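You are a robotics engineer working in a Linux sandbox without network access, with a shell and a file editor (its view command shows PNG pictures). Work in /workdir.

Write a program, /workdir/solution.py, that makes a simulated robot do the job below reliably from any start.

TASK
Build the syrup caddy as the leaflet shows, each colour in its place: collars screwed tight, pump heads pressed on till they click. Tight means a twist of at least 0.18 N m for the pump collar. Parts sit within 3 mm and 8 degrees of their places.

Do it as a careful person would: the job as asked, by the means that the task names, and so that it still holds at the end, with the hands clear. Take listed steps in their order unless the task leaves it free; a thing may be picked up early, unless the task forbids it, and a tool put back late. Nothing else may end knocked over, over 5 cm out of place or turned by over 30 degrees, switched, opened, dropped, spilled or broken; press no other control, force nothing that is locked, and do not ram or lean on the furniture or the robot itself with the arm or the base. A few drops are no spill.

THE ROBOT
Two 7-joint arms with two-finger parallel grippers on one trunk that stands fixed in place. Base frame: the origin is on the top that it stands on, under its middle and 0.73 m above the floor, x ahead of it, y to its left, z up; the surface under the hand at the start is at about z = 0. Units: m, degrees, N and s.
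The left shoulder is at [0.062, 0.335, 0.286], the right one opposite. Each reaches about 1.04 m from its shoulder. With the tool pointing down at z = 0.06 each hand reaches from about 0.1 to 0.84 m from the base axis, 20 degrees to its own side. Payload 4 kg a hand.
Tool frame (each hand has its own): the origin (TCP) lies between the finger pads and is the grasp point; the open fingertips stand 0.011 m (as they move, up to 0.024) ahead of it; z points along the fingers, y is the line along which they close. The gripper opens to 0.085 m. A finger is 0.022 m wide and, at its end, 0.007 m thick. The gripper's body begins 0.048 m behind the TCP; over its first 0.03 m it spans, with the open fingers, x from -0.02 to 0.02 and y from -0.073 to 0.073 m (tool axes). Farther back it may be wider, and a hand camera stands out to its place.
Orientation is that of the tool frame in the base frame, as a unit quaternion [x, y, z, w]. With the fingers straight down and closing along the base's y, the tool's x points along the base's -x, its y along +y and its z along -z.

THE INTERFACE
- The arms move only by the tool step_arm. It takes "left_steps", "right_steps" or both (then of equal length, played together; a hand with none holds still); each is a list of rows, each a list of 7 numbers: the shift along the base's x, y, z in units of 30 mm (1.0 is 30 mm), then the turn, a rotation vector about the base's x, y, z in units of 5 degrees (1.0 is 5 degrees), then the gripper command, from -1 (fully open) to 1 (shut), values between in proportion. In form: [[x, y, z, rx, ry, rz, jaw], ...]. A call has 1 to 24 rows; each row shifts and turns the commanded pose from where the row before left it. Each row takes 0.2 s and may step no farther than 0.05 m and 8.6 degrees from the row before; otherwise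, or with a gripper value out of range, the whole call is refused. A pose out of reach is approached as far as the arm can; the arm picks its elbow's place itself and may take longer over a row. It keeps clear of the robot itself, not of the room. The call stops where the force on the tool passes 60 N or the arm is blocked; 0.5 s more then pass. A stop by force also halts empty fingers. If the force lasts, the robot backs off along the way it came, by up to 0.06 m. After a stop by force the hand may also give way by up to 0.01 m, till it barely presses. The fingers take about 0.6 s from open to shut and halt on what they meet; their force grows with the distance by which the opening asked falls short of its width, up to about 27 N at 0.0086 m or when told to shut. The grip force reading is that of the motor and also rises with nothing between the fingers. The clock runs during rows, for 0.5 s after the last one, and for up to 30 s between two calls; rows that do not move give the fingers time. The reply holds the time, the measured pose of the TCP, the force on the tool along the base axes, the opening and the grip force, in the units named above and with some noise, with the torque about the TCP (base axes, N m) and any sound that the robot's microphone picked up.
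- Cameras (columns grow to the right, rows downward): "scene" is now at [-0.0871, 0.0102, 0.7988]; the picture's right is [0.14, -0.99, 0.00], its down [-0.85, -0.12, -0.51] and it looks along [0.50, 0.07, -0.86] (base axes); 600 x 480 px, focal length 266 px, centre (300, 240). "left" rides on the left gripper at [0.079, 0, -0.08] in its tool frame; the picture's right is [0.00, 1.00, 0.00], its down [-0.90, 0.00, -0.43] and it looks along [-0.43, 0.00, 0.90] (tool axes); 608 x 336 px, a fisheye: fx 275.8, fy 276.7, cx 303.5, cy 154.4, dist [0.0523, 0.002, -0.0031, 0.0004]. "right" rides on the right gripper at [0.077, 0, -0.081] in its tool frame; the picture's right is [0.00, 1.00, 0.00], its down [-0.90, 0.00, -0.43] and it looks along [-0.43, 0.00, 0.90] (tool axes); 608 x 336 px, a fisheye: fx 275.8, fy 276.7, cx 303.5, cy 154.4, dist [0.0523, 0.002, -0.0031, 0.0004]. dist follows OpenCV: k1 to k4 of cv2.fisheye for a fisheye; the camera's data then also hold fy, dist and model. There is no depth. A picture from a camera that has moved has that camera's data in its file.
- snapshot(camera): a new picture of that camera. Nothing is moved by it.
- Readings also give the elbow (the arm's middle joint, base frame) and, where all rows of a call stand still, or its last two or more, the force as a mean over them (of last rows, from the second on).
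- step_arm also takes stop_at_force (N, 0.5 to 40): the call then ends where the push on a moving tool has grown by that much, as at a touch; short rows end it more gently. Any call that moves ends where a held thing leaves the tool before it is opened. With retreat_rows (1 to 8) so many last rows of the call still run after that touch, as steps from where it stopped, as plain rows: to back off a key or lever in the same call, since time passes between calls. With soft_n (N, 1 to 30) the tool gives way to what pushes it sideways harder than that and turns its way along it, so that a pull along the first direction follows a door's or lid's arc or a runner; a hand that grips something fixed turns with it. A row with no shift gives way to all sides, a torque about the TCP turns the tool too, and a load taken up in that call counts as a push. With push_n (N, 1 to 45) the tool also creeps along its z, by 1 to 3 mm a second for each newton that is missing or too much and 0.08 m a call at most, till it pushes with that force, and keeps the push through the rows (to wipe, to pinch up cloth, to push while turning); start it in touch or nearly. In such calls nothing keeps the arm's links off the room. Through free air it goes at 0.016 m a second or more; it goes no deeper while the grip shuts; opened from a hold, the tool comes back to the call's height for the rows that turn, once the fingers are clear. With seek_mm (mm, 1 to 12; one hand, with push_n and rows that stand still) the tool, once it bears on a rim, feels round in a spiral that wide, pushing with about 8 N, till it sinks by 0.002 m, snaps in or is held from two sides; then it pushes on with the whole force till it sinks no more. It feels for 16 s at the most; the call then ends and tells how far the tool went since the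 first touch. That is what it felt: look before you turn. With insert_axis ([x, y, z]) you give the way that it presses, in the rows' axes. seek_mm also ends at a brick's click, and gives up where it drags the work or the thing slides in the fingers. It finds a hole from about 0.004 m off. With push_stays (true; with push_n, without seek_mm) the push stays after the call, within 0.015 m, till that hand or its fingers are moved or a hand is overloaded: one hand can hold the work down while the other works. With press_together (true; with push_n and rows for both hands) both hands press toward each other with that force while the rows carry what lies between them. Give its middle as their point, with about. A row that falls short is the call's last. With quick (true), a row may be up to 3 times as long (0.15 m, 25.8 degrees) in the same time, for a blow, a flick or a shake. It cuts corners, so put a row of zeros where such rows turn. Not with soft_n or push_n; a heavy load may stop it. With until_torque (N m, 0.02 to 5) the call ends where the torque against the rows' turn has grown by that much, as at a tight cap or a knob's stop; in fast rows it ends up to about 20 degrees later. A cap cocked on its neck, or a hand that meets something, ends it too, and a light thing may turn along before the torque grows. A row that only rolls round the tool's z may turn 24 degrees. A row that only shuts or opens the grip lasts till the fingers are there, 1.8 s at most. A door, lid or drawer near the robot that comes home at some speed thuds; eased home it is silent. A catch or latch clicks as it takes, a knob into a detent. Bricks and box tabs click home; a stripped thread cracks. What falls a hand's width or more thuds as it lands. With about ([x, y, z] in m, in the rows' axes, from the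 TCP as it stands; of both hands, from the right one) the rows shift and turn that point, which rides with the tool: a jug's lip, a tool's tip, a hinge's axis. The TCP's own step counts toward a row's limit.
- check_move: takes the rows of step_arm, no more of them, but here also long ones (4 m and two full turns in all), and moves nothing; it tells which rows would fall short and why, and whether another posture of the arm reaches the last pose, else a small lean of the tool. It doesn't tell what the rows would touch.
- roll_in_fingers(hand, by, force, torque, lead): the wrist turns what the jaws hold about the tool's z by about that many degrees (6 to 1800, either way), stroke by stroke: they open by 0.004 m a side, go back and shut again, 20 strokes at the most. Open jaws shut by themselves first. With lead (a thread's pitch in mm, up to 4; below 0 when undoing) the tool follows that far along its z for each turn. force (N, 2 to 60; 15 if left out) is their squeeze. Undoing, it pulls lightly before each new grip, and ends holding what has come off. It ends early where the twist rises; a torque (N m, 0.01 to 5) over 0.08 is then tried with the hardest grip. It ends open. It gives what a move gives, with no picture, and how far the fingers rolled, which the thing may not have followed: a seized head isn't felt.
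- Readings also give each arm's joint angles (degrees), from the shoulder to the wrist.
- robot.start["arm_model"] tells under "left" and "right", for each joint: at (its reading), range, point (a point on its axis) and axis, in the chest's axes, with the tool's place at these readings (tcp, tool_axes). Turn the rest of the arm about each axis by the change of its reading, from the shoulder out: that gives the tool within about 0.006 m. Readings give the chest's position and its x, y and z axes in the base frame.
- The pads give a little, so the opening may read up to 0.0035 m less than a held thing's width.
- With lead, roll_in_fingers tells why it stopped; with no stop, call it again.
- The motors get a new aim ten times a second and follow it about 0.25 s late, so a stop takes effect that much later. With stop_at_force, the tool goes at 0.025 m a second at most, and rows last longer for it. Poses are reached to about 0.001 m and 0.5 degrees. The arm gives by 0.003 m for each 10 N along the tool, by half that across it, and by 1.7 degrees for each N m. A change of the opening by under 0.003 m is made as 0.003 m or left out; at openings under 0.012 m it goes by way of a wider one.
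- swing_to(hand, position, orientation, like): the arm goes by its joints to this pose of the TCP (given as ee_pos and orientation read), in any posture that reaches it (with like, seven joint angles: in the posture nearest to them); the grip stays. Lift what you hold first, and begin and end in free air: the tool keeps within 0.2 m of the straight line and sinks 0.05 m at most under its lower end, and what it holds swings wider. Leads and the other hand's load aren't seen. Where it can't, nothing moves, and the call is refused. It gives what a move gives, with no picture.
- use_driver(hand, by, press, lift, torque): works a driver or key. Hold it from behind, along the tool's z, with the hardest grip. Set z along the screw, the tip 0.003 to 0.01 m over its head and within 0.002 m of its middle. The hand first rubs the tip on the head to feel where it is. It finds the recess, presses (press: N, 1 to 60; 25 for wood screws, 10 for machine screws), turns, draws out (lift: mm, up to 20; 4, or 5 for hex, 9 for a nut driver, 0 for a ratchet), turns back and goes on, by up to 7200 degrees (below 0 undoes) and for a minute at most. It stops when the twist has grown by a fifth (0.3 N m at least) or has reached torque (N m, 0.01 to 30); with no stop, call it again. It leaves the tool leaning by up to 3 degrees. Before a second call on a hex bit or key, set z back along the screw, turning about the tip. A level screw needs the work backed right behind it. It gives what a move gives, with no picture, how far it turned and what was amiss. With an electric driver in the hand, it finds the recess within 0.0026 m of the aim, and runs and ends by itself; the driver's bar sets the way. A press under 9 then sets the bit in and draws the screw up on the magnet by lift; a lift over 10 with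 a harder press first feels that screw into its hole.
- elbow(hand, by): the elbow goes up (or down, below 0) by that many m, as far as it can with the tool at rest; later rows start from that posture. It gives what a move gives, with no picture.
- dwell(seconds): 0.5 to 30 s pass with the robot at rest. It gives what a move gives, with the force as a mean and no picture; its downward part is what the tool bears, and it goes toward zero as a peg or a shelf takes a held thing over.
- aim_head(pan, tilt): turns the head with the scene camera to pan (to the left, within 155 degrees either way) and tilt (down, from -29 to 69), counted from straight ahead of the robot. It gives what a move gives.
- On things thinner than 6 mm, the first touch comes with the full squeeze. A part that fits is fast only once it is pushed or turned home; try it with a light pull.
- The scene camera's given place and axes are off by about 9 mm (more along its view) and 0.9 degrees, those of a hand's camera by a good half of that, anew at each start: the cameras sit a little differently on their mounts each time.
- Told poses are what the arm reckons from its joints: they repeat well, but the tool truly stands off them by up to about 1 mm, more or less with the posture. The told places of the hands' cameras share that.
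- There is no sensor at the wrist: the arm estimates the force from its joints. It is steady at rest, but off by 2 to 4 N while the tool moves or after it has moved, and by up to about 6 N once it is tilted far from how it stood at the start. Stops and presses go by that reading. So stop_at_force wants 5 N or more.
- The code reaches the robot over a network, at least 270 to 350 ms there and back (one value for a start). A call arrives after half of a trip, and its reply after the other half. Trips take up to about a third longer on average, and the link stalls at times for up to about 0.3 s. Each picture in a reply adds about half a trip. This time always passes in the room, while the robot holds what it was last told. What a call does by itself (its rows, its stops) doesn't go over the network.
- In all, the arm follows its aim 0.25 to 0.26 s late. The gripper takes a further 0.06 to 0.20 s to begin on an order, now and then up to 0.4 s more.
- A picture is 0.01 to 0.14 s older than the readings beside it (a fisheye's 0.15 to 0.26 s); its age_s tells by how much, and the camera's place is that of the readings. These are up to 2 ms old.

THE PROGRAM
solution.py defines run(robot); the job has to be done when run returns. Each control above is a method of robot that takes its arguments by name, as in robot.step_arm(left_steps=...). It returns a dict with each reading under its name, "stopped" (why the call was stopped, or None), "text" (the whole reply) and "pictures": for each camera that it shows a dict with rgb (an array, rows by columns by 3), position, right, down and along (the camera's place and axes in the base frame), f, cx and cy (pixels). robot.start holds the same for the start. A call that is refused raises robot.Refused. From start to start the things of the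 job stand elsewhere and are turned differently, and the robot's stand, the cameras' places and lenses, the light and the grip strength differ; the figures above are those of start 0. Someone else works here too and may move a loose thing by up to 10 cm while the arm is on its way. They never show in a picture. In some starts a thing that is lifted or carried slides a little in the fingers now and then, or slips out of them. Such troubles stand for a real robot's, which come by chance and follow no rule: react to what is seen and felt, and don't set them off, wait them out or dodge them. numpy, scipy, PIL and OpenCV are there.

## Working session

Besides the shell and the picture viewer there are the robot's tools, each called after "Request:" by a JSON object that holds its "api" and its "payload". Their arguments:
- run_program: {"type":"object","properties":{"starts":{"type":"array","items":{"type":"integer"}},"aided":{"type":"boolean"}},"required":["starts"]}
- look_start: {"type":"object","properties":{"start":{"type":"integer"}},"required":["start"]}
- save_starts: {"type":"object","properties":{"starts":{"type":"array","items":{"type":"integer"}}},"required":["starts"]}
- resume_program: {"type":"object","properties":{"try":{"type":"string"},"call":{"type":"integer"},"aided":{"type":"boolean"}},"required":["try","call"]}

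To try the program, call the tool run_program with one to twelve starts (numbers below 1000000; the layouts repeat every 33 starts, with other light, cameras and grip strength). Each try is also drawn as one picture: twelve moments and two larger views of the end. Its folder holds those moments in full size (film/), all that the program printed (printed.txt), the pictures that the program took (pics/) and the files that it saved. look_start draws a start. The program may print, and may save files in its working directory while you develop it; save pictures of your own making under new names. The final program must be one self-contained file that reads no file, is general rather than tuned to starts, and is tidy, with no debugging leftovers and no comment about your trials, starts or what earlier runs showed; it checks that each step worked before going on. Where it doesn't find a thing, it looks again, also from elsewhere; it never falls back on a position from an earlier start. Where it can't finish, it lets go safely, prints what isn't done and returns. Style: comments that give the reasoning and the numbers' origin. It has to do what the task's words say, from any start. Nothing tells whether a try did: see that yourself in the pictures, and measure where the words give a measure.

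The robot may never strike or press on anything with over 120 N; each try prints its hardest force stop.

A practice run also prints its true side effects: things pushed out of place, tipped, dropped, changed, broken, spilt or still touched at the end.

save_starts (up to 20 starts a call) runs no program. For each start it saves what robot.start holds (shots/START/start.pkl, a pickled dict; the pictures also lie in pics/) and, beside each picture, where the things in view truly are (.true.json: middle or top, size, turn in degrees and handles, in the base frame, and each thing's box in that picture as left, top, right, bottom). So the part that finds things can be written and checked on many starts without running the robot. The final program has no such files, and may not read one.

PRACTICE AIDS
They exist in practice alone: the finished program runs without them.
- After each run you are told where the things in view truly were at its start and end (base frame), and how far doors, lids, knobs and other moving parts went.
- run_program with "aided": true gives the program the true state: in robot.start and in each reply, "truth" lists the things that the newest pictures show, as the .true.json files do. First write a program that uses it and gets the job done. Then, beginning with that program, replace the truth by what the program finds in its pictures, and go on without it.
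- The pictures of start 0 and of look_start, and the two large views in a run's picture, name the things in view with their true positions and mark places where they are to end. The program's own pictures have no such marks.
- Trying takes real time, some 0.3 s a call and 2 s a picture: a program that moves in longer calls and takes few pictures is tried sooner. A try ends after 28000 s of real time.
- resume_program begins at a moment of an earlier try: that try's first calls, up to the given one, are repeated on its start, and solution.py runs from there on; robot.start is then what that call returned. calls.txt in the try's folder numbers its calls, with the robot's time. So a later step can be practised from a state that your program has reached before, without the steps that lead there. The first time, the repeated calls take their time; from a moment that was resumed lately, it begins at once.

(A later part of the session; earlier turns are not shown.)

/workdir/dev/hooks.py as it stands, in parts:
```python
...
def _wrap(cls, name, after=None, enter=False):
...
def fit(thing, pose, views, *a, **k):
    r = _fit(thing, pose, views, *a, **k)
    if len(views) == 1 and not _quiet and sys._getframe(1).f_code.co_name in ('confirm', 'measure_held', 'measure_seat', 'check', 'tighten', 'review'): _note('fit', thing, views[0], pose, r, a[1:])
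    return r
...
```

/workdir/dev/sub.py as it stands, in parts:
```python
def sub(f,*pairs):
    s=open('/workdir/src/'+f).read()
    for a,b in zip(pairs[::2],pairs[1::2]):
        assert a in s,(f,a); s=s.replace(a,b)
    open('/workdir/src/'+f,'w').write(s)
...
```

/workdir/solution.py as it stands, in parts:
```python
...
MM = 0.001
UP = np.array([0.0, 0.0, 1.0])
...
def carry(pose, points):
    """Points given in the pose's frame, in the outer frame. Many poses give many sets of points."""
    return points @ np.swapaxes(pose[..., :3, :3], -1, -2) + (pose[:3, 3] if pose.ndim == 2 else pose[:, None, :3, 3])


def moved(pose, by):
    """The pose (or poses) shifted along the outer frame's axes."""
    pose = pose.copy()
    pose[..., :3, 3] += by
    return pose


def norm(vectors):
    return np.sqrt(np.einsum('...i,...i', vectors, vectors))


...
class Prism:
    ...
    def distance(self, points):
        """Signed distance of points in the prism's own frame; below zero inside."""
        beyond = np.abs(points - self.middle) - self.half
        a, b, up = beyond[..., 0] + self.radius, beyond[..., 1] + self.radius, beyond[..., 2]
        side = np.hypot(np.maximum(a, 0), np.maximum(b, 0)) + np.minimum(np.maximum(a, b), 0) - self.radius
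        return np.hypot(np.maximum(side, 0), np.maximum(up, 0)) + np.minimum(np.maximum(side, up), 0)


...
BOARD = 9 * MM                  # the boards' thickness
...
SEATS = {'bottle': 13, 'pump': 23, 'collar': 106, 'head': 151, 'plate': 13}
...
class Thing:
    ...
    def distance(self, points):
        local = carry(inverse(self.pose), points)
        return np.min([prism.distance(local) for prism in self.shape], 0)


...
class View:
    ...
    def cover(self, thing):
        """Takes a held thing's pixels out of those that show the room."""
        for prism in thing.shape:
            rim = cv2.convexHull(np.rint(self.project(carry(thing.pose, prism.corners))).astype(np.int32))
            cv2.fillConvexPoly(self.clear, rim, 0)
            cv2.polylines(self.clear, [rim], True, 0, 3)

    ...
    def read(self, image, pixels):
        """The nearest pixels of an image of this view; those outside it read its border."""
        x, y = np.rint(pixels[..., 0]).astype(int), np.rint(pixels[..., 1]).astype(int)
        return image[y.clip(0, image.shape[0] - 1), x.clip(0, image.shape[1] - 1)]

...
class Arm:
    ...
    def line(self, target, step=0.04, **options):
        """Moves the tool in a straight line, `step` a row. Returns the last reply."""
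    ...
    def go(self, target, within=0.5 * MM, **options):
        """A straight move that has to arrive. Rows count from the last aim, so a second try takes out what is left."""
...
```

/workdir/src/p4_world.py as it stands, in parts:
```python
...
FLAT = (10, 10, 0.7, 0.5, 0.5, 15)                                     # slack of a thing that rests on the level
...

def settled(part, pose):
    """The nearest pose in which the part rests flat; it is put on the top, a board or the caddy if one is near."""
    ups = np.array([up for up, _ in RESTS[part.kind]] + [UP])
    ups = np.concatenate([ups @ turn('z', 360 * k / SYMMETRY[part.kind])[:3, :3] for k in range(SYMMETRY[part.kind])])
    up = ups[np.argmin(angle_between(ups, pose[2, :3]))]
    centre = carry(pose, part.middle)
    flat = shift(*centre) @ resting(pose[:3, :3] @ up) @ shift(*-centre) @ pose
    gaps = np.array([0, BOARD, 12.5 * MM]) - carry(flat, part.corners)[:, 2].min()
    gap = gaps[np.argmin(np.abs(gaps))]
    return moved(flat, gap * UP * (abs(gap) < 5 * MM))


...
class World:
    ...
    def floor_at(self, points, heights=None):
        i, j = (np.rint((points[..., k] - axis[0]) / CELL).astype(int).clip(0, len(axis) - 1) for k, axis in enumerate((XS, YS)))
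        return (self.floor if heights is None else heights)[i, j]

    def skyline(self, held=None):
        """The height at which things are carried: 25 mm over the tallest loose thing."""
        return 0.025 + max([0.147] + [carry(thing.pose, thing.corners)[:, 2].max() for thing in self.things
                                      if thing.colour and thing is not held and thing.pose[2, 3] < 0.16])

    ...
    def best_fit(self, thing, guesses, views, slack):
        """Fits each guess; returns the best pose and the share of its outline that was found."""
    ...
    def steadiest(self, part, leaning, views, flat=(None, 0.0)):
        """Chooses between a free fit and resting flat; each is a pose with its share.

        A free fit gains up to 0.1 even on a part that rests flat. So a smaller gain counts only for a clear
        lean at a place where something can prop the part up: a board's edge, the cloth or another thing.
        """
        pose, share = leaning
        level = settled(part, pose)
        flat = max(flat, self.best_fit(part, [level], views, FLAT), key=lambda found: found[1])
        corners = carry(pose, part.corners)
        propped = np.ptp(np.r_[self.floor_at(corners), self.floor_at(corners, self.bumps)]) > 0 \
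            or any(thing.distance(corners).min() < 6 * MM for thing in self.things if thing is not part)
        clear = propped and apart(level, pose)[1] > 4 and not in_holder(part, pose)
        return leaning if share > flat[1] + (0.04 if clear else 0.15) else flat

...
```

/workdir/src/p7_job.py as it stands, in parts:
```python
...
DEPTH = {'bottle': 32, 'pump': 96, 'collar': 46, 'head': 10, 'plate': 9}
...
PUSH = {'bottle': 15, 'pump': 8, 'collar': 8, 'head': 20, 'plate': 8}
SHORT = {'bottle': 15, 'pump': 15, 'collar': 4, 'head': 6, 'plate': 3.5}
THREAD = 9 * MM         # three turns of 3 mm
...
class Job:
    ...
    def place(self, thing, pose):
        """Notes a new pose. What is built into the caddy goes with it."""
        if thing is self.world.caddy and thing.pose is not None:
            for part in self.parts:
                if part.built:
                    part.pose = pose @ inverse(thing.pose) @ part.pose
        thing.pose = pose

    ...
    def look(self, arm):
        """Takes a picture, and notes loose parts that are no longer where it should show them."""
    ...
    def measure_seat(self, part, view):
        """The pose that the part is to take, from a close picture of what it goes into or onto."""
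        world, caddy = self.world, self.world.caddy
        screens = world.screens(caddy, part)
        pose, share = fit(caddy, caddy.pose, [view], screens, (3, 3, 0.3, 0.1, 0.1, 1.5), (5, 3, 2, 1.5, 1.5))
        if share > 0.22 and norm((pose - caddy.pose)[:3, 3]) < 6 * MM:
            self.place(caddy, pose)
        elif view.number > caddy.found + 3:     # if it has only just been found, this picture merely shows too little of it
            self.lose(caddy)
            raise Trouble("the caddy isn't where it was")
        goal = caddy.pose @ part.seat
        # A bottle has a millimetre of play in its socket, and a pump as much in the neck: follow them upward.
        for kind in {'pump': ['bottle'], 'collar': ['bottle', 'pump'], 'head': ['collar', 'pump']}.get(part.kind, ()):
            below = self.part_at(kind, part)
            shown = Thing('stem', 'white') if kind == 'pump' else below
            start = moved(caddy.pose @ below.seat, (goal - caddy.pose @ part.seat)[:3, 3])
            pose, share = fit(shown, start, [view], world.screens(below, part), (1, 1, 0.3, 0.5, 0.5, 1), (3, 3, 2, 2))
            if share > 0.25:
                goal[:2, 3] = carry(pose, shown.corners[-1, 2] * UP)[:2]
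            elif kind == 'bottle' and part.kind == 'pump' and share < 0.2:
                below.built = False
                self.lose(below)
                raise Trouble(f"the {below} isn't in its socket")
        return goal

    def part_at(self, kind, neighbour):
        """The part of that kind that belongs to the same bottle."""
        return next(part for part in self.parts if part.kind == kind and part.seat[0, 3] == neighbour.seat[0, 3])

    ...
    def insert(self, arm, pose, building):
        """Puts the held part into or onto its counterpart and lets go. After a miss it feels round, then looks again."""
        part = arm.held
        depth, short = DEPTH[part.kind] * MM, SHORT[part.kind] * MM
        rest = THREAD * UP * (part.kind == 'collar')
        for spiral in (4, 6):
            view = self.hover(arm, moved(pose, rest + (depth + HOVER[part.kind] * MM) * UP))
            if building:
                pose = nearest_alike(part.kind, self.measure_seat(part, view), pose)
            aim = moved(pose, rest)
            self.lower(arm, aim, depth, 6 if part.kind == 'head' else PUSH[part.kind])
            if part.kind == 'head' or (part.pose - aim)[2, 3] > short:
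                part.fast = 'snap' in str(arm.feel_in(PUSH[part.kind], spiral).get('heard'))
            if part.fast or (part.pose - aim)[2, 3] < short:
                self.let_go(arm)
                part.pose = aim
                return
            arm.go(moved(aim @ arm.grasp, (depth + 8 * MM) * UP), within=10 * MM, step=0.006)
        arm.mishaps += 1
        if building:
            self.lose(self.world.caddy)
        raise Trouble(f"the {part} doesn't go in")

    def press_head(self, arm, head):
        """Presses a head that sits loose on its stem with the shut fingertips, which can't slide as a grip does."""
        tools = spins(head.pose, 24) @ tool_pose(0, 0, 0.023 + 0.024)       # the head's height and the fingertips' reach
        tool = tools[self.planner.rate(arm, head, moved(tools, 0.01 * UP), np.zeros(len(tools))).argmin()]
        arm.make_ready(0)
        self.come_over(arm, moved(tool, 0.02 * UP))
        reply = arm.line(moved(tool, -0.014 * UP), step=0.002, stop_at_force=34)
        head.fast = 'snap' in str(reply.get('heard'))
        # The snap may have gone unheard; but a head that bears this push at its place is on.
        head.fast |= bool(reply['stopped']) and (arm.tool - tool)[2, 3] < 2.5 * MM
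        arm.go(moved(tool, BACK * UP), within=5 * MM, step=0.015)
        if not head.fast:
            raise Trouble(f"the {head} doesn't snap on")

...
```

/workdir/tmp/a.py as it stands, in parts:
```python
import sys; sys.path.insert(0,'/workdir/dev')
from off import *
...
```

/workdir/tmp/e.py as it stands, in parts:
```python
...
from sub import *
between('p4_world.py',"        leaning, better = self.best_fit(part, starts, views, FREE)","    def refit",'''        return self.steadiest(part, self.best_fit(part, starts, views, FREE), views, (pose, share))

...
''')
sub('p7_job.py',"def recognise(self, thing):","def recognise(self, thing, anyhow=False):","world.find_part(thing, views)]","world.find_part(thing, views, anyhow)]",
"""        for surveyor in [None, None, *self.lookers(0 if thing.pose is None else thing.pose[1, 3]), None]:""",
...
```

```bash
cd /workdir; cat > tmp/e1.py <<'EOF'
import sys; sys.path.insert(0,'/workdir/dev')
from sub import *
sub('p4_world.py',
'''def settled(part, pose):
    """The nearest pose in which the part rests flat; it is put on the top, a board or the caddy if one is near."""''',
'''def settled(part, pose, levels):
    """The nearest pose in which the part rests flat; it is put on one of the levels if one is near."""''',
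"gaps = np.array([0, BOARD, 12.5 * MM]) - carry", "gaps = np.array(levels) - carry",
'''        level = settled(part, pose)
        flat = max(flat, self.best_fit(part, [level], views, FLAT), key=lambda found: found[1])
        corners = carry(pose, part.corners)
''',
'''        corners = carry(pose, part.corners)
        level = settled(part, pose, self.levels(corners))
        flat = max(flat, self.best_fit(part, [level], views, FLAT), key=lambda found: found[1])
''',
'''    def skyline(self''',
'''    def levels(self, points):
        """The heights at which something could rest under these points: on the top, a board or the caddy's plate."""
        levels = set(self.floor_at(points))
        if self.caddy.distance(points * (1, 1, 0) + 6 * MM * UP).min() < 0:
            levels.add(SEATS['bottle'] * MM)
        return sorted(levels)

    def skyline(self''')
sub('p7_job.py',
"SHORT = {'bottle': 15, 'pump': 15, 'collar': 4, 'head': 6, 'plate': 3.5}", "SHORT = {'bottle': 15, 'pump': 15, 'collar': 4, 'head': 7, 'plate': 3.5}",
'''        if share > 0.22 and norm((pose - caddy.pose)[:3, 3]) < 6 * MM:
            self.place(caddy, pose)
''','''        if share > 0.22 and norm((pose - caddy.pose)[:3, 3]) < 6 * MM:
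            self.place(caddy, moved(pose, (caddy.pose - pose)[2, 3] * UP))      # it can only slide
''',
'''            if part.fast or (part.pose - aim)[2, 3] < short:
''','''            if part.fast or (part.pose - aim)[2, 3] < short or part.kind == 'head' and self.sticks(arm):
''',
'''    def press_head(self''','''    def sticks(self, arm):
        """Whether a head that stopped high is on its stem all the same. If so, the bottle follows a short lift."""
        start, lift = arm.tool, (DEPTH['head'] + 2) * MM * UP
        arm.go(moved(start, lift), within=2 * MM, step=0.003)
        view = arm.look()
        view.cover(arm.held)
        below = [self.part_at(kind, arm.held) for kind in ('bottle', 'collar')]
        screens = self.world.screens(arm.held, self.part_at('pump', arm.held), *below)
        stayed, rose = (sum(fit(part, moved(part.pose, by), [view], screens, (1, 1, 1, 1, 1, 1), (3, 3, 2, 2))[1] for part in below)
                        for by in (0 * lift, lift))
        if rose > stayed:
            arm.line(start, step=0.002, stop_at_force=8)
        return rose > stayed

    def press_head(self''')
EOF
python3 tmp/e1.py; grep -n "def is_at_place" -A10 src/p7_job.py | head -14
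cat >> dev/hooks.py <<'EOF'
_wrap(Job, 'sticks')
EOF
sh dev/mk.sh; python3 -c "import ast;ast.parse(open('solution.py').read())"; dev/L 015_start42 0 4000 | grep -n -E "feel_in|= lower" | sed -n 1,40p | cut -c1-220 | grep head -A1 | head; cat dev/mk.sh
```

```text
460:    def is_at_place(self, part, high=0.0):
461-        """Whether the part is in or on its counterpart, or up to `high` above that.
462-
463-        There it is held to a millimetre or so; the 5 mm and 10 degrees only allow for the pictures' error.
464-        """
465-        goal = self.world.caddy.pose @ part.seat
466-        goal = moved(goal, np.clip((part.pose - goal)[2, 3], 0, high) * UP)
467-        distance, angle = apart(nearest_alike('collar' if part.kind == 'head' else part.kind, part.pose, goal), goal)
468-        return distance < 5 * MM and angle < 10 and not self.holder_of(part)
469-
470-    def bring(self, part):
2085 solution.py
cd /workdir; cat src/p*.py dev/hooks.py $1 > solution.py; python3 -m py_compile solution.py && rm -rf __pycache__; wc -l solution.py
```

Request:
{"api": "run_program", "payload": {"starts": [20,21,22,23,25,26,27,28,29,31,32,42], "aided": true}}

```text
start 20: the program ran to its end; ended at 1347 s after 439 calls; force stops 0; side effects: none; picture: runs/016_start20/film.png
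truly, at the start (base frame, m): syrup caddy middle [0.392, 0.04, 0.023], turned -89.0 degrees; lime pump bottle middle [0.659, 0.328, 0.053], turned 133.0 degrees; syrup pump middle [0.3, -0.161, 0.078], turned -91.0 degrees; lime name plate middle [0.384, -0.282, 0.027], turned -91.0 degrees; mango pump bottle middle [0.188, 0.389, 0.053], turned -100.0 degrees; syrup pump middle [0.386, -0.163, 0.078], turned -91.0 degrees; mango name plate middle [0.47, -0.283, 0.027], turned -91.0 degrees; ginger pump bottle middle [0.595, 0.452, 0.053], turned 51.0 degrees; syrup pump middle [0.472, -0.164, 0.078], turned -91.0 degrees; ginger name plate middle [0.298, -0.28, 0.027], turned -91.0 degrees; pump collar middle [0.273, 0.116, 0.011], turned 107.0 degrees; pump head middle [0.497, -0.07, 0.012], turned 82.0 degrees; pump collar middle [0.46, 0.27, 0.02], turned 19.0 degrees; pump head middle [0.579, -0.249, 0.012], turned 20.0 degrees; pump collar middle [0.503, 0.192, 0.011], turned 60.0 degrees; pump head middle [0.384, -0.22, 0.021], turned -91.0 degrees
truly, at the end (base frame, m): syrup caddy middle [0.392, 0.04, 0.023], turned -90.0 degrees; lime pump bottle middle [0.408, 0.128, 0.066], turned 90.0 degrees; syrup pump middle [0.409, -0.048, 0.092], turned -47.0 degrees; lime name plate middle [0.352, 0.128, 0.031], turned 90.0 degrees; mango pump bottle middle [0.408, 0.04, 0.066], turned 90.0 degrees; syrup pump middle [0.408, 0.04, 0.092], turned -47.0 degrees; mango name plate middle [0.352, 0.04, 0.031], turned 90.0 degrees; ginger pump bottle middle [0.409, -0.048, 0.066], turned 0.0 degrees; syrup pump middle [0.408, 0.128, 0.092], turned -67.0 degrees; ginger name plate middle [0.353, -0.048, 0.031], turned -89.0 degrees; pump collar middle [0.409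, -0.048, 0.116], turned 134.0 degrees; pump head middle [0.395, 0.127, 0.162], turned -88.0 degrees; pump collar middle [0.408, 0.04, 0.116], turned -10.0 degrees; pump head middle [0.395, 0.04, 0.162], turned -89.0 degrees; pump collar middle [0.408, 0.128, 0.116], turned 30.0 degrees; pump head middle [0.396, -0.048, 0.162], turned -90.0 degrees
Trying again: the caddy isn't where it was.
The caddy is built.

start 21: the program ran to its end; ended at 1291 s after 424 calls; force stops 0; side effects: none; picture: runs/016_start21/film.png
truly, at the start (base frame, m): syrup caddy middle [0.37, 0.019, 0.023], turned -90.0 degrees; lime pump bottle middle [0.477, 0.267, 0.062], turned 63.0 degrees; syrup pump middle [0.304, -0.215, 0.078], turned -90.0 degrees; lime name plate middle [0.39, -0.334, 0.027], turned -90.0 degrees; mango pump bottle middle [0.302, 0.307, 0.062], turned -103.0 degrees; syrup pump middle [0.39, -0.215, 0.078], turned -90.0 degrees; mango name plate middle [0.476, -0.334, 0.027], turned -90.0 degrees; ginger pump bottle middle [0.416, 0.43, 0.053], turned -120.0 degrees; syrup pump middle [0.476, -0.215, 0.078], turned -90.0 degrees; ginger name plate middle [0.304, -0.334, 0.027], turned -90.0 degrees; pump collar middle [0.188, 0.093, 0.011], turned 168.0 degrees; pump head middle [0.494, -0.103, 0.012], turned -165.0 degrees; pump collar middle [0.168, 0.297, 0.011], turned 156.0 degrees; pump head middle [0.223, -0.158, 0.012], turned -87.0 degrees; pump collar middle [0.48, 0.1, 0.011], turned -90.0 degrees; pump head middle [0.389, -0.272, 0.021], turned -90.0 degrees
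truly, at the end (base frame, m): syrup caddy middle [0.37, 0.019, 0.023], turned -90.0 degrees; lime pump bottle middle [0.387, 0.107, 0.066], turned 0.0 degrees; syrup pump middle [0.386, -0.069, 0.092], turned -65.0 degrees; lime name plate middle [0.331, 0.107, 0.031], turned 90.0 degrees; mango pump bottle middle [0.387, 0.018, 0.066], turned -90.0 degrees; syrup pump middle [0.387, 0.019, 0.092], turned -90.0 degrees; mango name plate middle [0.33, 0.019, 0.031], turned 90.0 degrees; ginger pump bottle middle [0.387, -0.069, 0.066], turned 90.0 degrees; syrup pump middle [0.386, 0.107, 0.092], turned -89.0 degrees; ginger name plate middle [0.33, -0.069, 0.031], turned 90.0 degrees; pump collar middle [0.387, 0.018, 0.116], turned -130.0 degrees; pump head middle [0.373, 0.108, 0.162], turned -91.0 degrees; pump collar middle [0.387, -0.069, 0.116], turned -45.0 degrees; pump head middle [0.374, 0.018, 0.162], turned -90.0 degrees; pump collar middle [0.387, 0.107, 0.116], turned -50.0 degrees; pump head middle [0.373, -0.068, 0.162], turned -91.0 degrees
The caddy is built.

start 22: the program ran to its end; ended at 2029 s after 699 calls; force stops 1, the hardest at 60 N; side effects: none; picture: runs/016_start22/film.png
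truly, at the start (base frame, m): syrup caddy middle [0.392, 0.005, 0.023], turned -75.0 degrees; lime pump bottle middle [0.485, 0.248, 0.062], turned -121.0 degrees; syrup pump middle [0.304, -0.215, 0.078], turned -90.0 degrees; lime name plate middle [0.39, -0.334, 0.027], turned -90.0 degrees; mango pump bottle middle [0.653, 0.314, 0.053], turned 156.0 degrees; syrup pump middle [0.39, -0.215, 0.078], turned -90.0 degrees; mango name plate middle [0.476, -0.334, 0.027], turned -90.0 degrees; ginger pump bottle middle [0.391, 0.228, 0.062], turned 17.0 degrees; syrup pump middle [0.476, -0.215, 0.078], turned -90.0 degrees; ginger name plate middle [0.304, -0.334, 0.027], turned -90.0 degrees; pump collar middle [0.246, 0.091, 0.011], turned -165.0 degrees; pump head middle [0.212, -0.407, 0.012], turned 118.0 degrees; pump collar middle [0.183, 0.384, 0.011], turned -57.0 degrees; pump head middle [0.168, -0.175, 0.012], turned -80.0 degrees; pump collar middle [0.323, 0.421, 0.016], turned 165.0 degrees; pump head middle [0.389, -0.272, 0.021], turned -90.0 degrees
truly, at the end (base frame, m): syrup caddy middle [0.391, 0.003, 0.023], turned -74.0 degrees; lime pump bottle middle [0.383, 0.092, 0.066], turned -164.0 degrees; syrup pump middle [0.43, -0.076, 0.092], turned -62.0 degrees; lime name plate middle [0.328, 0.077, 0.031], turned 106.0 degrees; mango pump bottle middle [0.407, 0.008, 0.066], turned -164.0 degrees; mango name plate middle [0.352, -0.008, 0.031], turned 106.0 degrees; ginger pump bottle middle [0.43, -0.077, 0.066], turned 15.0 degrees; syrup pump middle [0.407, 0.008, 0.092], turned -43.0 degrees; ginger name plate middle [0.47, -0.482, 0.002], turned -175.0 degrees; pump collar middle [0.43, -0.076, 0.116], turned 167.0 degrees;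 pump head middle [0.371, 0.088, 0.162], turned -73.0 degrees; pump collar middle [0.383, 0.092, 0.116], turned -72.0 degrees; pump head middle [0.403, 0.02, 0.162], turned -159.0 degrees; pump collar middle [0.407, 0.008, 0.116], turned 32.0 degrees; pump head middle [0.418, -0.08, 0.162], turned -75.0 degrees
Trying again: the mango head slipped out of the fingers.
Trying again: swing_to was refused: it found no way there; nothing moved.
Trying again: the ginger plate doesn't go in.
Trying again: no way was found to get the ginger plate to its place.
Trying again: no way was found to get the ginger plate to its place.
Trying again: the fingers didn't close on the ginger plate as they should.
Trying again: the ginger plate slipped out of the fingers.
Trying again: the ginger plate slipped out of the fingers.
Trying again: the fingers didn't close on the ginger plate as they should.
Trying again: the fingers didn't close on the ginger plate as they should.
Trying again: the fingers didn't close on the ginger plate as they should.
Trying again: the fingers didn't close on the ginger plate as they should.
Stopped: the ginger plate couldn't be built in. Not done: ginger plate

start 23: the program ran to its end; ended at 1320 s after 447 calls; force stops 0; side effects: none; picture: runs/016_start23/film.png
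truly, at the start (base frame, m): syrup caddy middle [0.38, 0.0, 0.023], turned -90.0 degrees; lime pump bottle middle [0.49, 0.122, 0.053], turned -129.0 degrees; syrup pump middle [0.303, -0.23, 0.078], turned -87.0 degrees; lime name plate middle [0.396, -0.345, 0.027], turned -87.0 degrees; mango pump bottle middle [0.162, 0.344, 0.053], turned -39.0 degrees; syrup pump middle [0.389, -0.226, 0.078], turned -87.0 degrees; mango name plate middle [0.482, -0.34, 0.027], turned -87.0 degrees; ginger pump bottle middle [0.374, 0.204, 0.062], turned -50.0 degrees; syrup pump middle [0.475, -0.221, 0.078], turned -87.0 degrees; ginger name plate middle [0.31, -0.349, 0.027], turned -87.0 degrees; pump collar middle [0.253, 0.011, 0.011], turned -35.0 degrees; pump head middle [0.306, -0.284, 0.021], turned 84.0 degrees; pump collar middle [0.248, 0.451, 0.011], turned 3.0 degrees; pump head middle [0.216, -0.155, 0.012], turned 144.0 degrees; pump collar middle [0.498, -0.072, 0.011], turned -118.0 degrees; pump head middle [0.391, -0.283, 0.021], turned -87.0 degrees
truly, at the end (base frame, m): syrup caddy middle [0.38, 0.0, 0.023], turned -90.0 degrees; lime pump bottle middle [0.397, 0.087, 0.066], turned -90.0 degrees; syrup pump middle [0.397, -0.087, 0.092], turned -85.0 degrees; lime name plate middle [0.34, 0.088, 0.031], turned 89.0 degrees; mango pump bottle middle [0.397, 0.0, 0.066], turned -90.0 degrees; syrup pump middle [0.397, -0.001, 0.092], turned -71.0 degrees; mango name plate middle [0.34, 0.0, 0.031], turned 90.0 degrees; ginger pump bottle middle [0.396, -0.088, 0.066], turned -90.0 degrees; syrup pump middle [0.396, 0.087, 0.092], turned -39.0 degrees; ginger name plate middle [0.34, -0.088, 0.031], turned 90.0 degrees; pump collar middle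 [0.396, -0.088, 0.116], turned -73.0 degrees; pump head middle [0.383, 0.087, 0.162], turned -90.0 degrees; pump collar middle [0.397, 0.0, 0.116], turned 33.0 degrees; pump head middle [0.384, -0.001, 0.162], turned -89.0 degrees; pump collar middle [0.397, 0.087, 0.116], turned -129.0 degrees; pump head middle [0.384, -0.087, 0.162], turned -91.0 degrees
The caddy is built.

start 25: the program ran to its end; ended at 1393 s after 448 calls; force stops 0; side effects: none; picture: runs/016_start25/film.png
truly, at the start (base frame, m): syrup caddy middle [0.378, -0.001, 0.023], turned -92.0 degrees; lime pump bottle middle [0.489, 0.124, 0.053], turned -153.0 degrees; syrup pump middle [0.287, -0.2, 0.078], turned -90.0 degrees; lime name plate middle [0.373, -0.319, 0.027], turned -90.0 degrees; mango pump bottle middle [0.556, 0.433, 0.026], turned -149.0 degrees; syrup pump middle [0.373, -0.2, 0.078], turned -90.0 degrees; mango name plate middle [0.459, -0.32, 0.027], turned -90.0 degrees; ginger pump bottle middle [0.426, 0.437, 0.053], turned -179.0 degrees; syrup pump middle [0.459, -0.201, 0.078], turned -90.0 degrees; ginger name plate middle [0.287, -0.319, 0.027], turned -90.0 degrees; pump collar middle [0.256, 0.045, 0.011], turned 170.0 degrees; pump head middle [0.565, -0.273, 0.012], turned -10.0 degrees; pump collar middle [0.439, 0.325, 0.02], turned 122.0 degrees; pump head middle [0.424, -0.398, 0.012], turned 101.0 degrees; pump collar middle [0.322, 0.453, 0.011], turned -144.0 degrees; pump head middle [0.372, -0.257, 0.021], turned -90.0 degrees
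truly, at the end (base frame, m): syrup caddy middle [0.378, -0.001, 0.023], turned -92.0 degrees; lime pump bottle middle [0.398, 0.087, 0.066], turned 178.0 degrees; syrup pump middle [0.392, -0.089, 0.092], turned -96.0 degrees; lime name plate middle [0.341, 0.088, 0.031], turned 87.0 degrees; mango pump bottle middle [0.395, -0.001, 0.066], turned 88.0 degrees; syrup pump middle [0.394, -0.001, 0.092], turned -43.0 degrees; mango name plate middle [0.338, 0.0, 0.031], turned 88.0 degrees; ginger pump bottle middle [0.392, -0.089, 0.066], turned 88.0 degrees; syrup pump middle [0.397, 0.087, 0.092], turned -35.0 degrees; ginger name plate middle [0.336, -0.087, 0.031], turned 88.0 degrees; pump collar middle [0.392, -0.089, 0.116], turned 166.0 degrees; pump head middle [0.384, 0.087, 0.162], turned -92.0 degrees; pump collar middle [0.395, -0.001, 0.116], turned 121.0 degrees; pump head middle [0.381, -0.001, 0.162], turned -91.0 degrees; pump collar middle [0.398, 0.087, 0.116], turned -171.0 degrees; pump head middle [0.379, -0.089, 0.162], turned -91.0 degrees
The caddy is built.

start 26: the program ran to its end; ended at 1343 s after 447 calls; force stops 0; side effects: none; picture: runs/016_start26/film.png
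truly, at the start (base frame, m): syrup caddy middle [0.327, 0.036, 0.023], turned -92.0 degrees; lime pump bottle middle [0.396, 0.34, 0.062], turned -172.0 degrees; syrup pump middle [0.251, -0.169, 0.078], turned -90.0 degrees; lime name plate middle [0.336, -0.289, 0.027], turned -90.0 degrees; mango pump bottle middle [0.532, 0.409, 0.026], turned 89.0 degrees; syrup pump middle [0.337, -0.17, 0.078], turned -90.0 degrees; mango name plate middle [0.422, -0.29, 0.027], turned -90.0 degrees; ginger pump bottle middle [0.402, 0.49, 0.053], turned 168.0 degrees; syrup pump middle [0.423, -0.171, 0.078], turned -90.0 degrees; ginger name plate middle [0.25, -0.288, 0.027], turned -90.0 degrees; pump collar middle [0.14, 0.037, 0.011], turned -159.0 degrees; pump head middle [0.557, -0.293, 0.012], turned -150.0 degrees; pump collar middle [0.509, 0.348, 0.011], turned 91.0 degrees; pump head middle [0.443, -0.084, 0.012], turned 163.0 degrees; pump collar middle [0.429, 0.095, 0.011], turned 141.0 degrees; pump head middle [0.336, -0.227, 0.021], turned -90.0 degrees
truly, at the end (base frame, m): syrup caddy middle [0.327, 0.036, 0.023], turned -92.0 degrees; lime pump bottle middle [0.347, 0.124, 0.066], turned 178.0 degrees; syrup pump middle [0.344, 0.036, 0.092], turned -88.0 degrees; lime name plate middle [0.29, 0.125, 0.031], turned 88.0 degrees; mango pump bottle middle [0.343, 0.035, 0.066], turned -2.0 degrees; syrup pump middle [0.34, -0.053, 0.092], turned -63.0 degrees; mango name plate middle [0.287, 0.038, 0.031], turned 88.0 degrees; ginger pump bottle middle [0.34, -0.053, 0.066], turned 88.0 degrees; syrup pump middle [0.347, 0.124, 0.092], turned -29.0 degrees; ginger name plate middle [0.283, -0.05, 0.031], turned 88.0 degrees; pump collar middle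 [0.343, 0.035, 0.116], turned 115.0 degrees; pump head middle [0.334, 0.125, 0.162], turned -93.0 degrees; pump collar middle [0.347, 0.124, 0.116], turned -4.0 degrees; pump head middle [0.331, 0.036, 0.162], turned -92.0 degrees; pump collar middle [0.34, -0.053, 0.116], turned 143.0 degrees; pump head middle [0.327, -0.052, 0.162], turned -92.0 degrees
The caddy is built.

start 27: the program ran to its end; ended at 1608 s after 568 calls; force stops 0; side effects: none; picture: runs/016_start27/film.png
truly, at the start (base frame, m): syrup caddy middle [0.391, 0.007, 0.023], turned -116.0 degrees; lime pump bottle middle [0.468, 0.244, 0.062], turned 81.0 degrees; syrup pump middle [0.27, -0.204, 0.078], turned -91.0 degrees; lime name plate middle [0.355, -0.324, 0.027], turned -91.0 degrees; mango pump bottle middle [0.188, 0.333, 0.053], turned -6.0 degrees; syrup pump middle [0.356, -0.205, 0.078], turned -91.0 degrees; mango name plate middle [0.441, -0.325, 0.027], turned -91.0 degrees; ginger pump bottle middle [0.175, 0.429, 0.053], turned 52.0 degrees; syrup pump middle [0.442, -0.206, 0.078], turned -91.0 degrees; ginger name plate middle [0.269, -0.323, 0.027], turned -91.0 degrees; pump collar middle [0.202, -0.061, 0.011], turned -100.0 degrees; pump head middle [0.603, -0.342, 0.012], turned -179.0 degrees; pump collar middle [0.536, 0.247, 0.016], turned -176.0 degrees; pump head middle [0.294, -0.419, 0.012], turned 99.0 degrees; pump collar middle [0.503, 0.373, 0.02], turned -87.0 degrees; pump head middle [0.354, -0.262, 0.021], turned -91.0 degrees
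truly, at the end (base frame, m): syrup caddy middle [0.391, 0.007, 0.023], turned -116.0 degrees; lime pump bottle middle [0.444, 0.079, 0.066], turned 64.0 degrees; syrup pump middle [0.368, -0.08, 0.092], turned -59.0 degrees; lime name plate middle [0.393, 0.103, 0.031], turned 64.0 degrees; mango pump bottle middle [0.406, 0.0, 0.066], turned -26.0 degrees; syrup pump middle [0.444, 0.079, 0.092], turned 69.0 degrees; mango name plate middle [0.355, 0.024, 0.031], turned 63.0 degrees; ginger pump bottle middle [0.367, -0.08, 0.066], turned 63.0 degrees; syrup pump middle [0.406, 0.0, 0.092], turned -60.0 degrees; ginger name plate middle [0.316, -0.055, 0.031], turned 64.0 degrees; pump collar middle [0.367, -0.08, 0.116], turned -176.0 degrees; pump head middle [0.432, 0.085, 0.162], turned -116.0 degrees; pump collar middle [0.444, 0.079, 0.116], turned 122.0 degrees; pump head middle [0.394, 0.006, 0.162], turned -116.0 degrees; pump collar middle [0.406, 0.0, 0.116], turned -109.0 degrees; pump head middle [0.356, -0.074, 0.162], turned -114.0 degrees
Trying again: the right hand was stopped: stopped in row 2 (right hand): the force on the 
Trying again: the white pump doesn't seem to sit right.
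Trying again: the caddy isn't where it was.
Trying again: the lime bottle isn't in its socket.
The caddy is built.

start 28: the program ran to its end; ended at 1299 s after 439 calls; force stops 0; side effects: none; picture: runs/016_start28/film.png
truly, at the start (base frame, m): syrup caddy middle [0.372, 0.058, 0.023], turned -95.0 degrees; lime pump bottle middle [0.189, 0.373, 0.053], turned -165.0 degrees; syrup pump middle [0.304, -0.165, 0.078], turned -90.0 degrees; lime name plate middle [0.39, -0.284, 0.027], turned -90.0 degrees; mango pump bottle middle [0.498, 0.138, 0.053], turned -80.0 degrees; syrup pump middle [0.39, -0.165, 0.078], turned -90.0 degrees; mango name plate middle [0.476, -0.284, 0.027], turned -90.0 degrees; ginger pump bottle middle [0.277, 0.48, 0.053], turned 156.0 degrees; syrup pump middle [0.476, -0.165, 0.078], turned -90.0 degrees; ginger name plate middle [0.304, -0.284, 0.027], turned -90.0 degrees; pump collar middle [0.265, 0.083, 0.011], turned 160.0 degrees; pump head middle [0.417, -0.386, 0.012], turned 72.0 degrees; pump collar middle [0.484, 0.275, 0.02], turned 25.0 degrees; pump head middle [0.11, -0.174, 0.012], turned -95.0 degrees; pump collar middle [0.5, 0.355, 0.02], turned -112.0 degrees; pump head middle [0.389, -0.222, 0.021], turned -90.0 degrees
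truly, at the end (base frame, m): syrup caddy middle [0.372, 0.058, 0.023], turned -95.0 degrees; lime pump bottle middle [0.397, 0.144, 0.066], turned 175.0 degrees; syrup pump middle [0.38, -0.031, 0.092], turned -101.0 degrees; lime name plate middle [0.341, 0.149, 0.031], turned 84.0 degrees; mango pump bottle middle [0.389, 0.056, 0.066], turned -5.0 degrees; syrup pump middle [0.389, 0.056, 0.092], turned -83.0 degrees; mango name plate middle [0.332, 0.062, 0.031], turned 84.0 degrees; ginger pump bottle middle [0.38, -0.032, 0.066], turned 85.0 degrees; syrup pump middle [0.397, 0.144, 0.092], turned -35.0 degrees; ginger name plate middle [0.324, -0.026, 0.031], turned 84.0 degrees; pump collar middle [0.38, -0.032, 0.116], turned 120.0 degrees; pump head middle [0.384, 0.146, 0.162], turned -95.0 degrees; pump collar middle [0.397, 0.144, 0.116], turned -65.0 degrees; pump head middle [0.376, 0.058, 0.162], turned -97.0 degrees; pump collar middle [0.389, 0.056, 0.116], turned -79.0 degrees; pump head middle [0.367, -0.03, 0.162], turned -95.0 degrees
The caddy is built.

start 29: the program ran to its end; ended at 1631 s after 524 calls; force stops 0; side effects: none; picture: runs/016_start29/film.png
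truly, at the start (base frame, m): syrup caddy middle [0.393, 0.042, 0.023], turned -91.0 degrees; lime pump bottle middle [0.44, 0.329, 0.062], turned 144.0 degrees; syrup pump middle [0.295, -0.16, 0.078], turned -98.0 degrees; lime name plate middle [0.362, -0.291, 0.027], turned -98.0 degrees; mango pump bottle middle [0.431, 0.186, 0.053], turned -179.0 degrees; syrup pump middle [0.38, -0.173, 0.078], turned -98.0 degrees; mango name plate middle [0.447, -0.303, 0.027], turned -98.0 degrees; ginger pump bottle middle [0.315, 0.492, 0.053], turned -77.0 degrees; syrup pump middle [0.465, -0.186, 0.078], turned -98.0 degrees; ginger name plate middle [0.277, -0.278, 0.027], turned -98.0 degrees; pump collar middle [0.272, 0.309, 0.02], turned -174.0 degrees; pump head middle [0.631, -0.206, 0.012], turned 66.0 degrees; pump collar middle [0.513, 0.37, 0.02], turned -167.0 degrees; pump head middle [0.245, -0.223, 0.021], turned -168.0 degrees; pump collar middle [0.213, 0.418, 0.011], turned -63.0 degrees; pump head middle [0.37, -0.229, 0.021], turned -98.0 degrees
truly, at the end (base frame, m): syrup caddy middle [0.393, 0.042, 0.023], turned -91.0 degrees; lime pump bottle middle [0.411, 0.13, 0.066], turned 89.0 degrees; syrup pump middle [0.408, -0.047, 0.092], turned -84.0 degrees; lime name plate middle [0.355, 0.131, 0.031], turned 89.0 degrees; mango pump bottle middle [0.41, 0.041, 0.066], turned -91.0 degrees; syrup pump middle [0.41, 0.041, 0.092], turned -57.0 degrees; mango name plate middle [0.353, 0.043, 0.031], turned 89.0 degrees; ginger pump bottle middle [0.408, -0.047, 0.066], turned 179.0 degrees; syrup pump middle [0.411, 0.13, 0.092], turned -108.0 degrees; ginger name plate middle [0.352, -0.045, 0.031], turned 89.0 degrees; pump collar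 middle [0.408, -0.047, 0.116], turned 110.0 degrees; pump head middle [0.398, 0.129, 0.162], turned -89.0 degrees; pump collar middle [0.41, 0.041, 0.116], turned -168.0 degrees; pump head middle [0.397, 0.042, 0.162], turned -92.0 degrees; pump collar middle [0.411, 0.13, 0.116], turned -103.0 degrees; pump head middle [0.395, -0.047, 0.162], turned -91.0 degrees
The caddy is built.

start 31: the program ran to its end; ended at 1331 s after 425 calls; force stops 0; side effects: none; picture: runs/016_start31/film.png
truly, at the start (base frame, m): syrup caddy middle [0.38, 0.0, 0.023], turned -90.0 degrees; lime pump bottle middle [0.192, 0.291, 0.053], turned -60.0 degrees; syrup pump middle [0.296, -0.199, 0.078], turned -91.0 degrees; lime name plate middle [0.381, -0.319, 0.027], turned -91.0 degrees; mango pump bottle middle [0.564, 0.298, 0.053], turned -24.0 degrees; syrup pump middle [0.382, -0.2, 0.078], turned -91.0 degrees; mango name plate middle [0.467, -0.32, 0.027], turned -91.0 degrees; ginger pump bottle middle [0.425, 0.439, 0.053], turned 144.0 degrees; syrup pump middle [0.468, -0.201, 0.078], turned -91.0 degrees; ginger name plate middle [0.295, -0.318, 0.027], turned -91.0 degrees; pump collar middle [0.335, 0.177, 0.016], turned 109.0 degrees; pump head middle [0.45, -0.412, 0.012], turned 29.0 degrees; pump collar middle [0.488, 0.083, 0.011], turned 18.0 degrees; pump head middle [0.23, -0.404, 0.012], turned -60.0 degrees; pump collar middle [0.284, 0.401, 0.016], turned 75.0 degrees; pump head middle [0.38, -0.257, 0.021], turned -91.0 degrees
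truly, at the end (base frame, m): syrup caddy middle [0.38, 0.0, 0.023], turned -90.0 degrees; lime pump bottle middle [0.396, 0.088, 0.066], turned -90.0 degrees; lime name plate middle [0.34, 0.088, 0.031], turned 89.0 degrees; mango pump bottle middle [0.396, 0.0, 0.066], turned -91.0 degrees; syrup pump middle [0.396, 0.0, 0.092], turned -46.0 degrees; mango name plate middle [0.34, 0.0, 0.031], turned 90.0 degrees; ginger pump bottle middle [0.396, -0.089, 0.066], turned 90.0 degrees; syrup pump middle [0.396, 0.088, 0.092], turned -31.0 degrees; ginger name plate middle [0.34, -0.088, 0.031], turned 90.0 degrees; pump collar middle [0.396, -0.089, 0.116], turned 63.0 degrees; pump head middle [0.383, 0.088, 0.162], turned -89.0 degrees; pump collar middle [0.396, 0.0, 0.116], turned -25.0 degrees; pump head middle [0.383, 0.001, 0.162], turned -92.0 degrees; pump collar middle [0.396, 0.088, 0.116], turned -20.0 degrees; pump head middle [0.383, -0.089, 0.162], turned -89.0 degrees
The caddy is built.

start 32: the program ran to its end; ended at 1406 s after 474 calls; force stops 0; side effects: none; picture: runs/016_start32/film.png
truly, at the start (base frame, m): syrup caddy middle [0.392, 0.007, 0.023], turned -89.0 degrees; lime pump bottle middle [0.475, 0.348, 0.062], turned -109.0 degrees; syrup pump middle [0.304, -0.215, 0.078], turned -90.0 degrees; lime name plate middle [0.39, -0.334, 0.027], turned -90.0 degrees; mango pump bottle middle [0.65, 0.313, 0.053], turned -7.0 degrees; syrup pump middle [0.39, -0.215, 0.078], turned -90.0 degrees; mango name plate middle [0.476, -0.334, 0.027], turned -90.0 degrees; ginger pump bottle middle [0.16, 0.325, 0.053], turned 78.0 degrees; syrup pump middle [0.476, -0.215, 0.078], turned -90.0 degrees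; ginger name plate middle [0.304, -0.334, 0.027], turned -90.0 degrees; pump collar middle [0.299, 0.197, 0.02], turned 47.0 degrees; pump head middle [0.608, -0.294, 0.012], turned 51.0 degrees; pump collar middle [0.223, 0.45, 0.011], turned -155.0 degrees; pump head middle [0.197, -0.182, 0.012], turned 121.0 degrees; pump collar middle [0.389, 0.401, 0.016], turned -17.0 degrees; pump head middle [0.389, -0.272, 0.021], turned -90.0 degrees
truly, at the end (base frame, m): syrup caddy middle [0.392, 0.007, 0.023], turned -89.0 degrees; lime pump bottle middle [0.407, 0.096, 0.066], turned -179.0 degrees; syrup pump middle [0.409, -0.08, 0.092], turned -91.0 degrees; lime name plate middle [0.35, 0.095, 0.031], turned 90.0 degrees; mango pump bottle middle [0.408, 0.008, 0.066], turned 1.0 degrees; syrup pump middle [0.407, 0.007, 0.092], turned -42.0 degrees; mango name plate middle [0.352, 0.006, 0.031], turned 90.0 degrees; ginger pump bottle middle [0.409, -0.08, 0.066], turned 91.0 degrees; syrup pump middle [0.407, 0.096, 0.092], turned -108.0 degrees; ginger name plate middle [0.353, -0.081, 0.031], turned 91.0 degrees; pump collar middle [0.409, -0.08, 0.116], turned -28.0 degrees; pump head middle [0.394, 0.096, 0.162], turned -89.0 degrees; pump collar middle [0.407, 0.096, 0.116], turned -157.0 degrees; pump head middle [0.394, 0.007, 0.162], turned -89.0 degrees; pump collar middle [0.408, 0.008, 0.116], turned -41.0 degrees; pump head middle [0.396, -0.08, 0.162], turned -90.0 degrees
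Trying again: the mango head slipped out of the fingers.
Trying again: swing_to was refused: it found no way there; nothing moved.
The caddy is built.

start 42: the program ran to its end; ended at 1642 s after 562 calls; force stops 0; side effects: none; picture: runs/016_start42/film.png
truly, at the start (base frame, m): syrup caddy middle [0.37, 0.028, 0.023], turned -92.0 degrees; lime pump bottle middle [0.355, 0.44, 0.057], turned 108.0 degrees; syrup pump middle [0.304, -0.215, 0.078], turned -90.0 degrees; lime name plate middle [0.39, -0.334, 0.027], turned -90.0 degrees; mango pump bottle middle [0.462, 0.45, 0.057], turned -124.0 degrees; syrup pump middle [0.39, -0.215, 0.078], turned -90.0 degrees; mango name plate middle [0.476, -0.334, 0.027], turned -90.0 degrees; ginger pump bottle middle [0.188, 0.384, 0.053], turned 43.0 degrees; syrup pump middle [0.476, -0.215, 0.078], turned -90.0 degrees; ginger name plate middle [0.304, -0.334, 0.027], turned -90.0 degrees; pump collar middle [0.316, 0.227, 0.02], turned 51.0 degrees; pump head middle [0.209, -0.187, 0.012], turned 85.0 degrees; pump collar middle [0.507, 0.288, 0.017], turned -124.0 degrees; pump head middle [0.593, -0.312, 0.012], turned -34.0 degrees; pump collar middle [0.494, 0.123, 0.011], turned -89.0 degrees; pump head middle [0.389, -0.272, 0.021], turned -90.0 degrees
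truly, at the end (base frame, m): syrup caddy middle [0.37, 0.028, 0.023], turned -92.0 degrees; lime pump bottle middle [0.389, 0.115, 0.066], turned 88.0 degrees; syrup pump middle [0.383, -0.061, 0.092], turned -64.0 degrees; lime name plate middle [0.333, 0.118, 0.031], turned -92.0 degrees; mango pump bottle middle [0.385, 0.027, 0.066], turned -92.0 degrees; syrup pump middle [0.385, 0.027, 0.092], turned -92.0 degrees; mango name plate middle [0.329, 0.03, 0.031], turned 88.0 degrees; ginger pump bottle middle [0.383, -0.06, 0.066], turned 88.0 degrees; syrup pump middle [0.39, 0.114, 0.092], turned -76.0 degrees; ginger name plate middle [0.326, -0.058, 0.031], turned 87.0 degrees; pump collar middle [0.383, -0.06, 0.116], turned -57.0 degrees; pump head middle [0.377, 0.115, 0.162], turned -92.0 degrees; pump collar middle [0.389, 0.115, 0.116], turned -139.0 degrees; pump head middle [0.372, 0.028, 0.162], turned -93.0 degrees; pump collar middle [0.385, 0.027, 0.116], turned -93.0 degrees; pump head middle [0.37, -0.061, 0.162], turned -90.0 degrees
Trying again: the lime plate doesn't go in.
Trying again: no way was found to get the lime plate to its place.
Trying again: no way was found to get the lime plate to its place.
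Trying again: no way was found to get the lime plate to its place.
Trying again: no way was found to get the lime plate to its place.
Trying again: the lime plate slipped out of the fingers.
The caddy is built.
```

```bash
cd /workdir; grep -n -E "PRINT|CK" runs/016_start22/log.txt | cut -c1-130 | sed -n 10,60p
```

```text
455: 958.9    90 CK 9 call 286
513:1042.6    94 CK 10 call 319
569:1126.2    98 CK 11 call 350
583:1149.9   100 PRINT Trying again: the mango head slipped out of the fingers.
584:1149.9   100 CK 12 call 359
633:1252.9   111 PRINT Trying again: swing_to was refused: it found no way there; nothing moved.
700:1354.5   115 CK 13 call 435
743:1422.3   119 PRINT Trying again: the ginger plate doesn't go in.
783:1482.5   121 CK 14 call 488
794:1501.1   122 PRINT Trying again: no way was found to get the ginger plate to its place.
795:1501.1   122 CK 15 call 495
841:1594.6   127 CK 16 call 527
878:1652.7   131 CK 17 call 550
882:1652.7   131 PRINT Trying again: no way was found to get the ginger plate to its place.
883:1652.7   131 CK 18 call 550
907:1693.8   134 PRINT Trying again: the fingers didn't close on the ginger plate as they should.
908:1693.8   134 CK 19 call 569
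958:1802.1   139 PRINT Trying again: the ginger plate slipped out of the fingers.
959:1802.1   139 CK 20 call 604
979:1835.8   141 PRINT Trying again: the ginger plate slipped out of the fingers.
980:1835.8   141 CK 21 call 619
1007:1891.3   143 PRINT Trying again: the fingers didn't close on the ginger plate as they should.
1008:1891.3   143 CK 22 call 642
1032:1939.1   145 PRINT Trying again: the fingers didn't close on the ginger plate as they should.
1033:1939.1   145 CK 23 call 661
1057:1979.6   147 PRINT Trying again: the fingers didn't close on the ginger plate as they should.
1058:1979.6   147 CK 24 call 680
1080:2023.0   149 PRINT Trying again: the fingers didn't close on the ginger plate as they should.
1081:2023.0   149 PRINT Stopped: the ginger plate couldn't be built in. Not done: ginger plate
```

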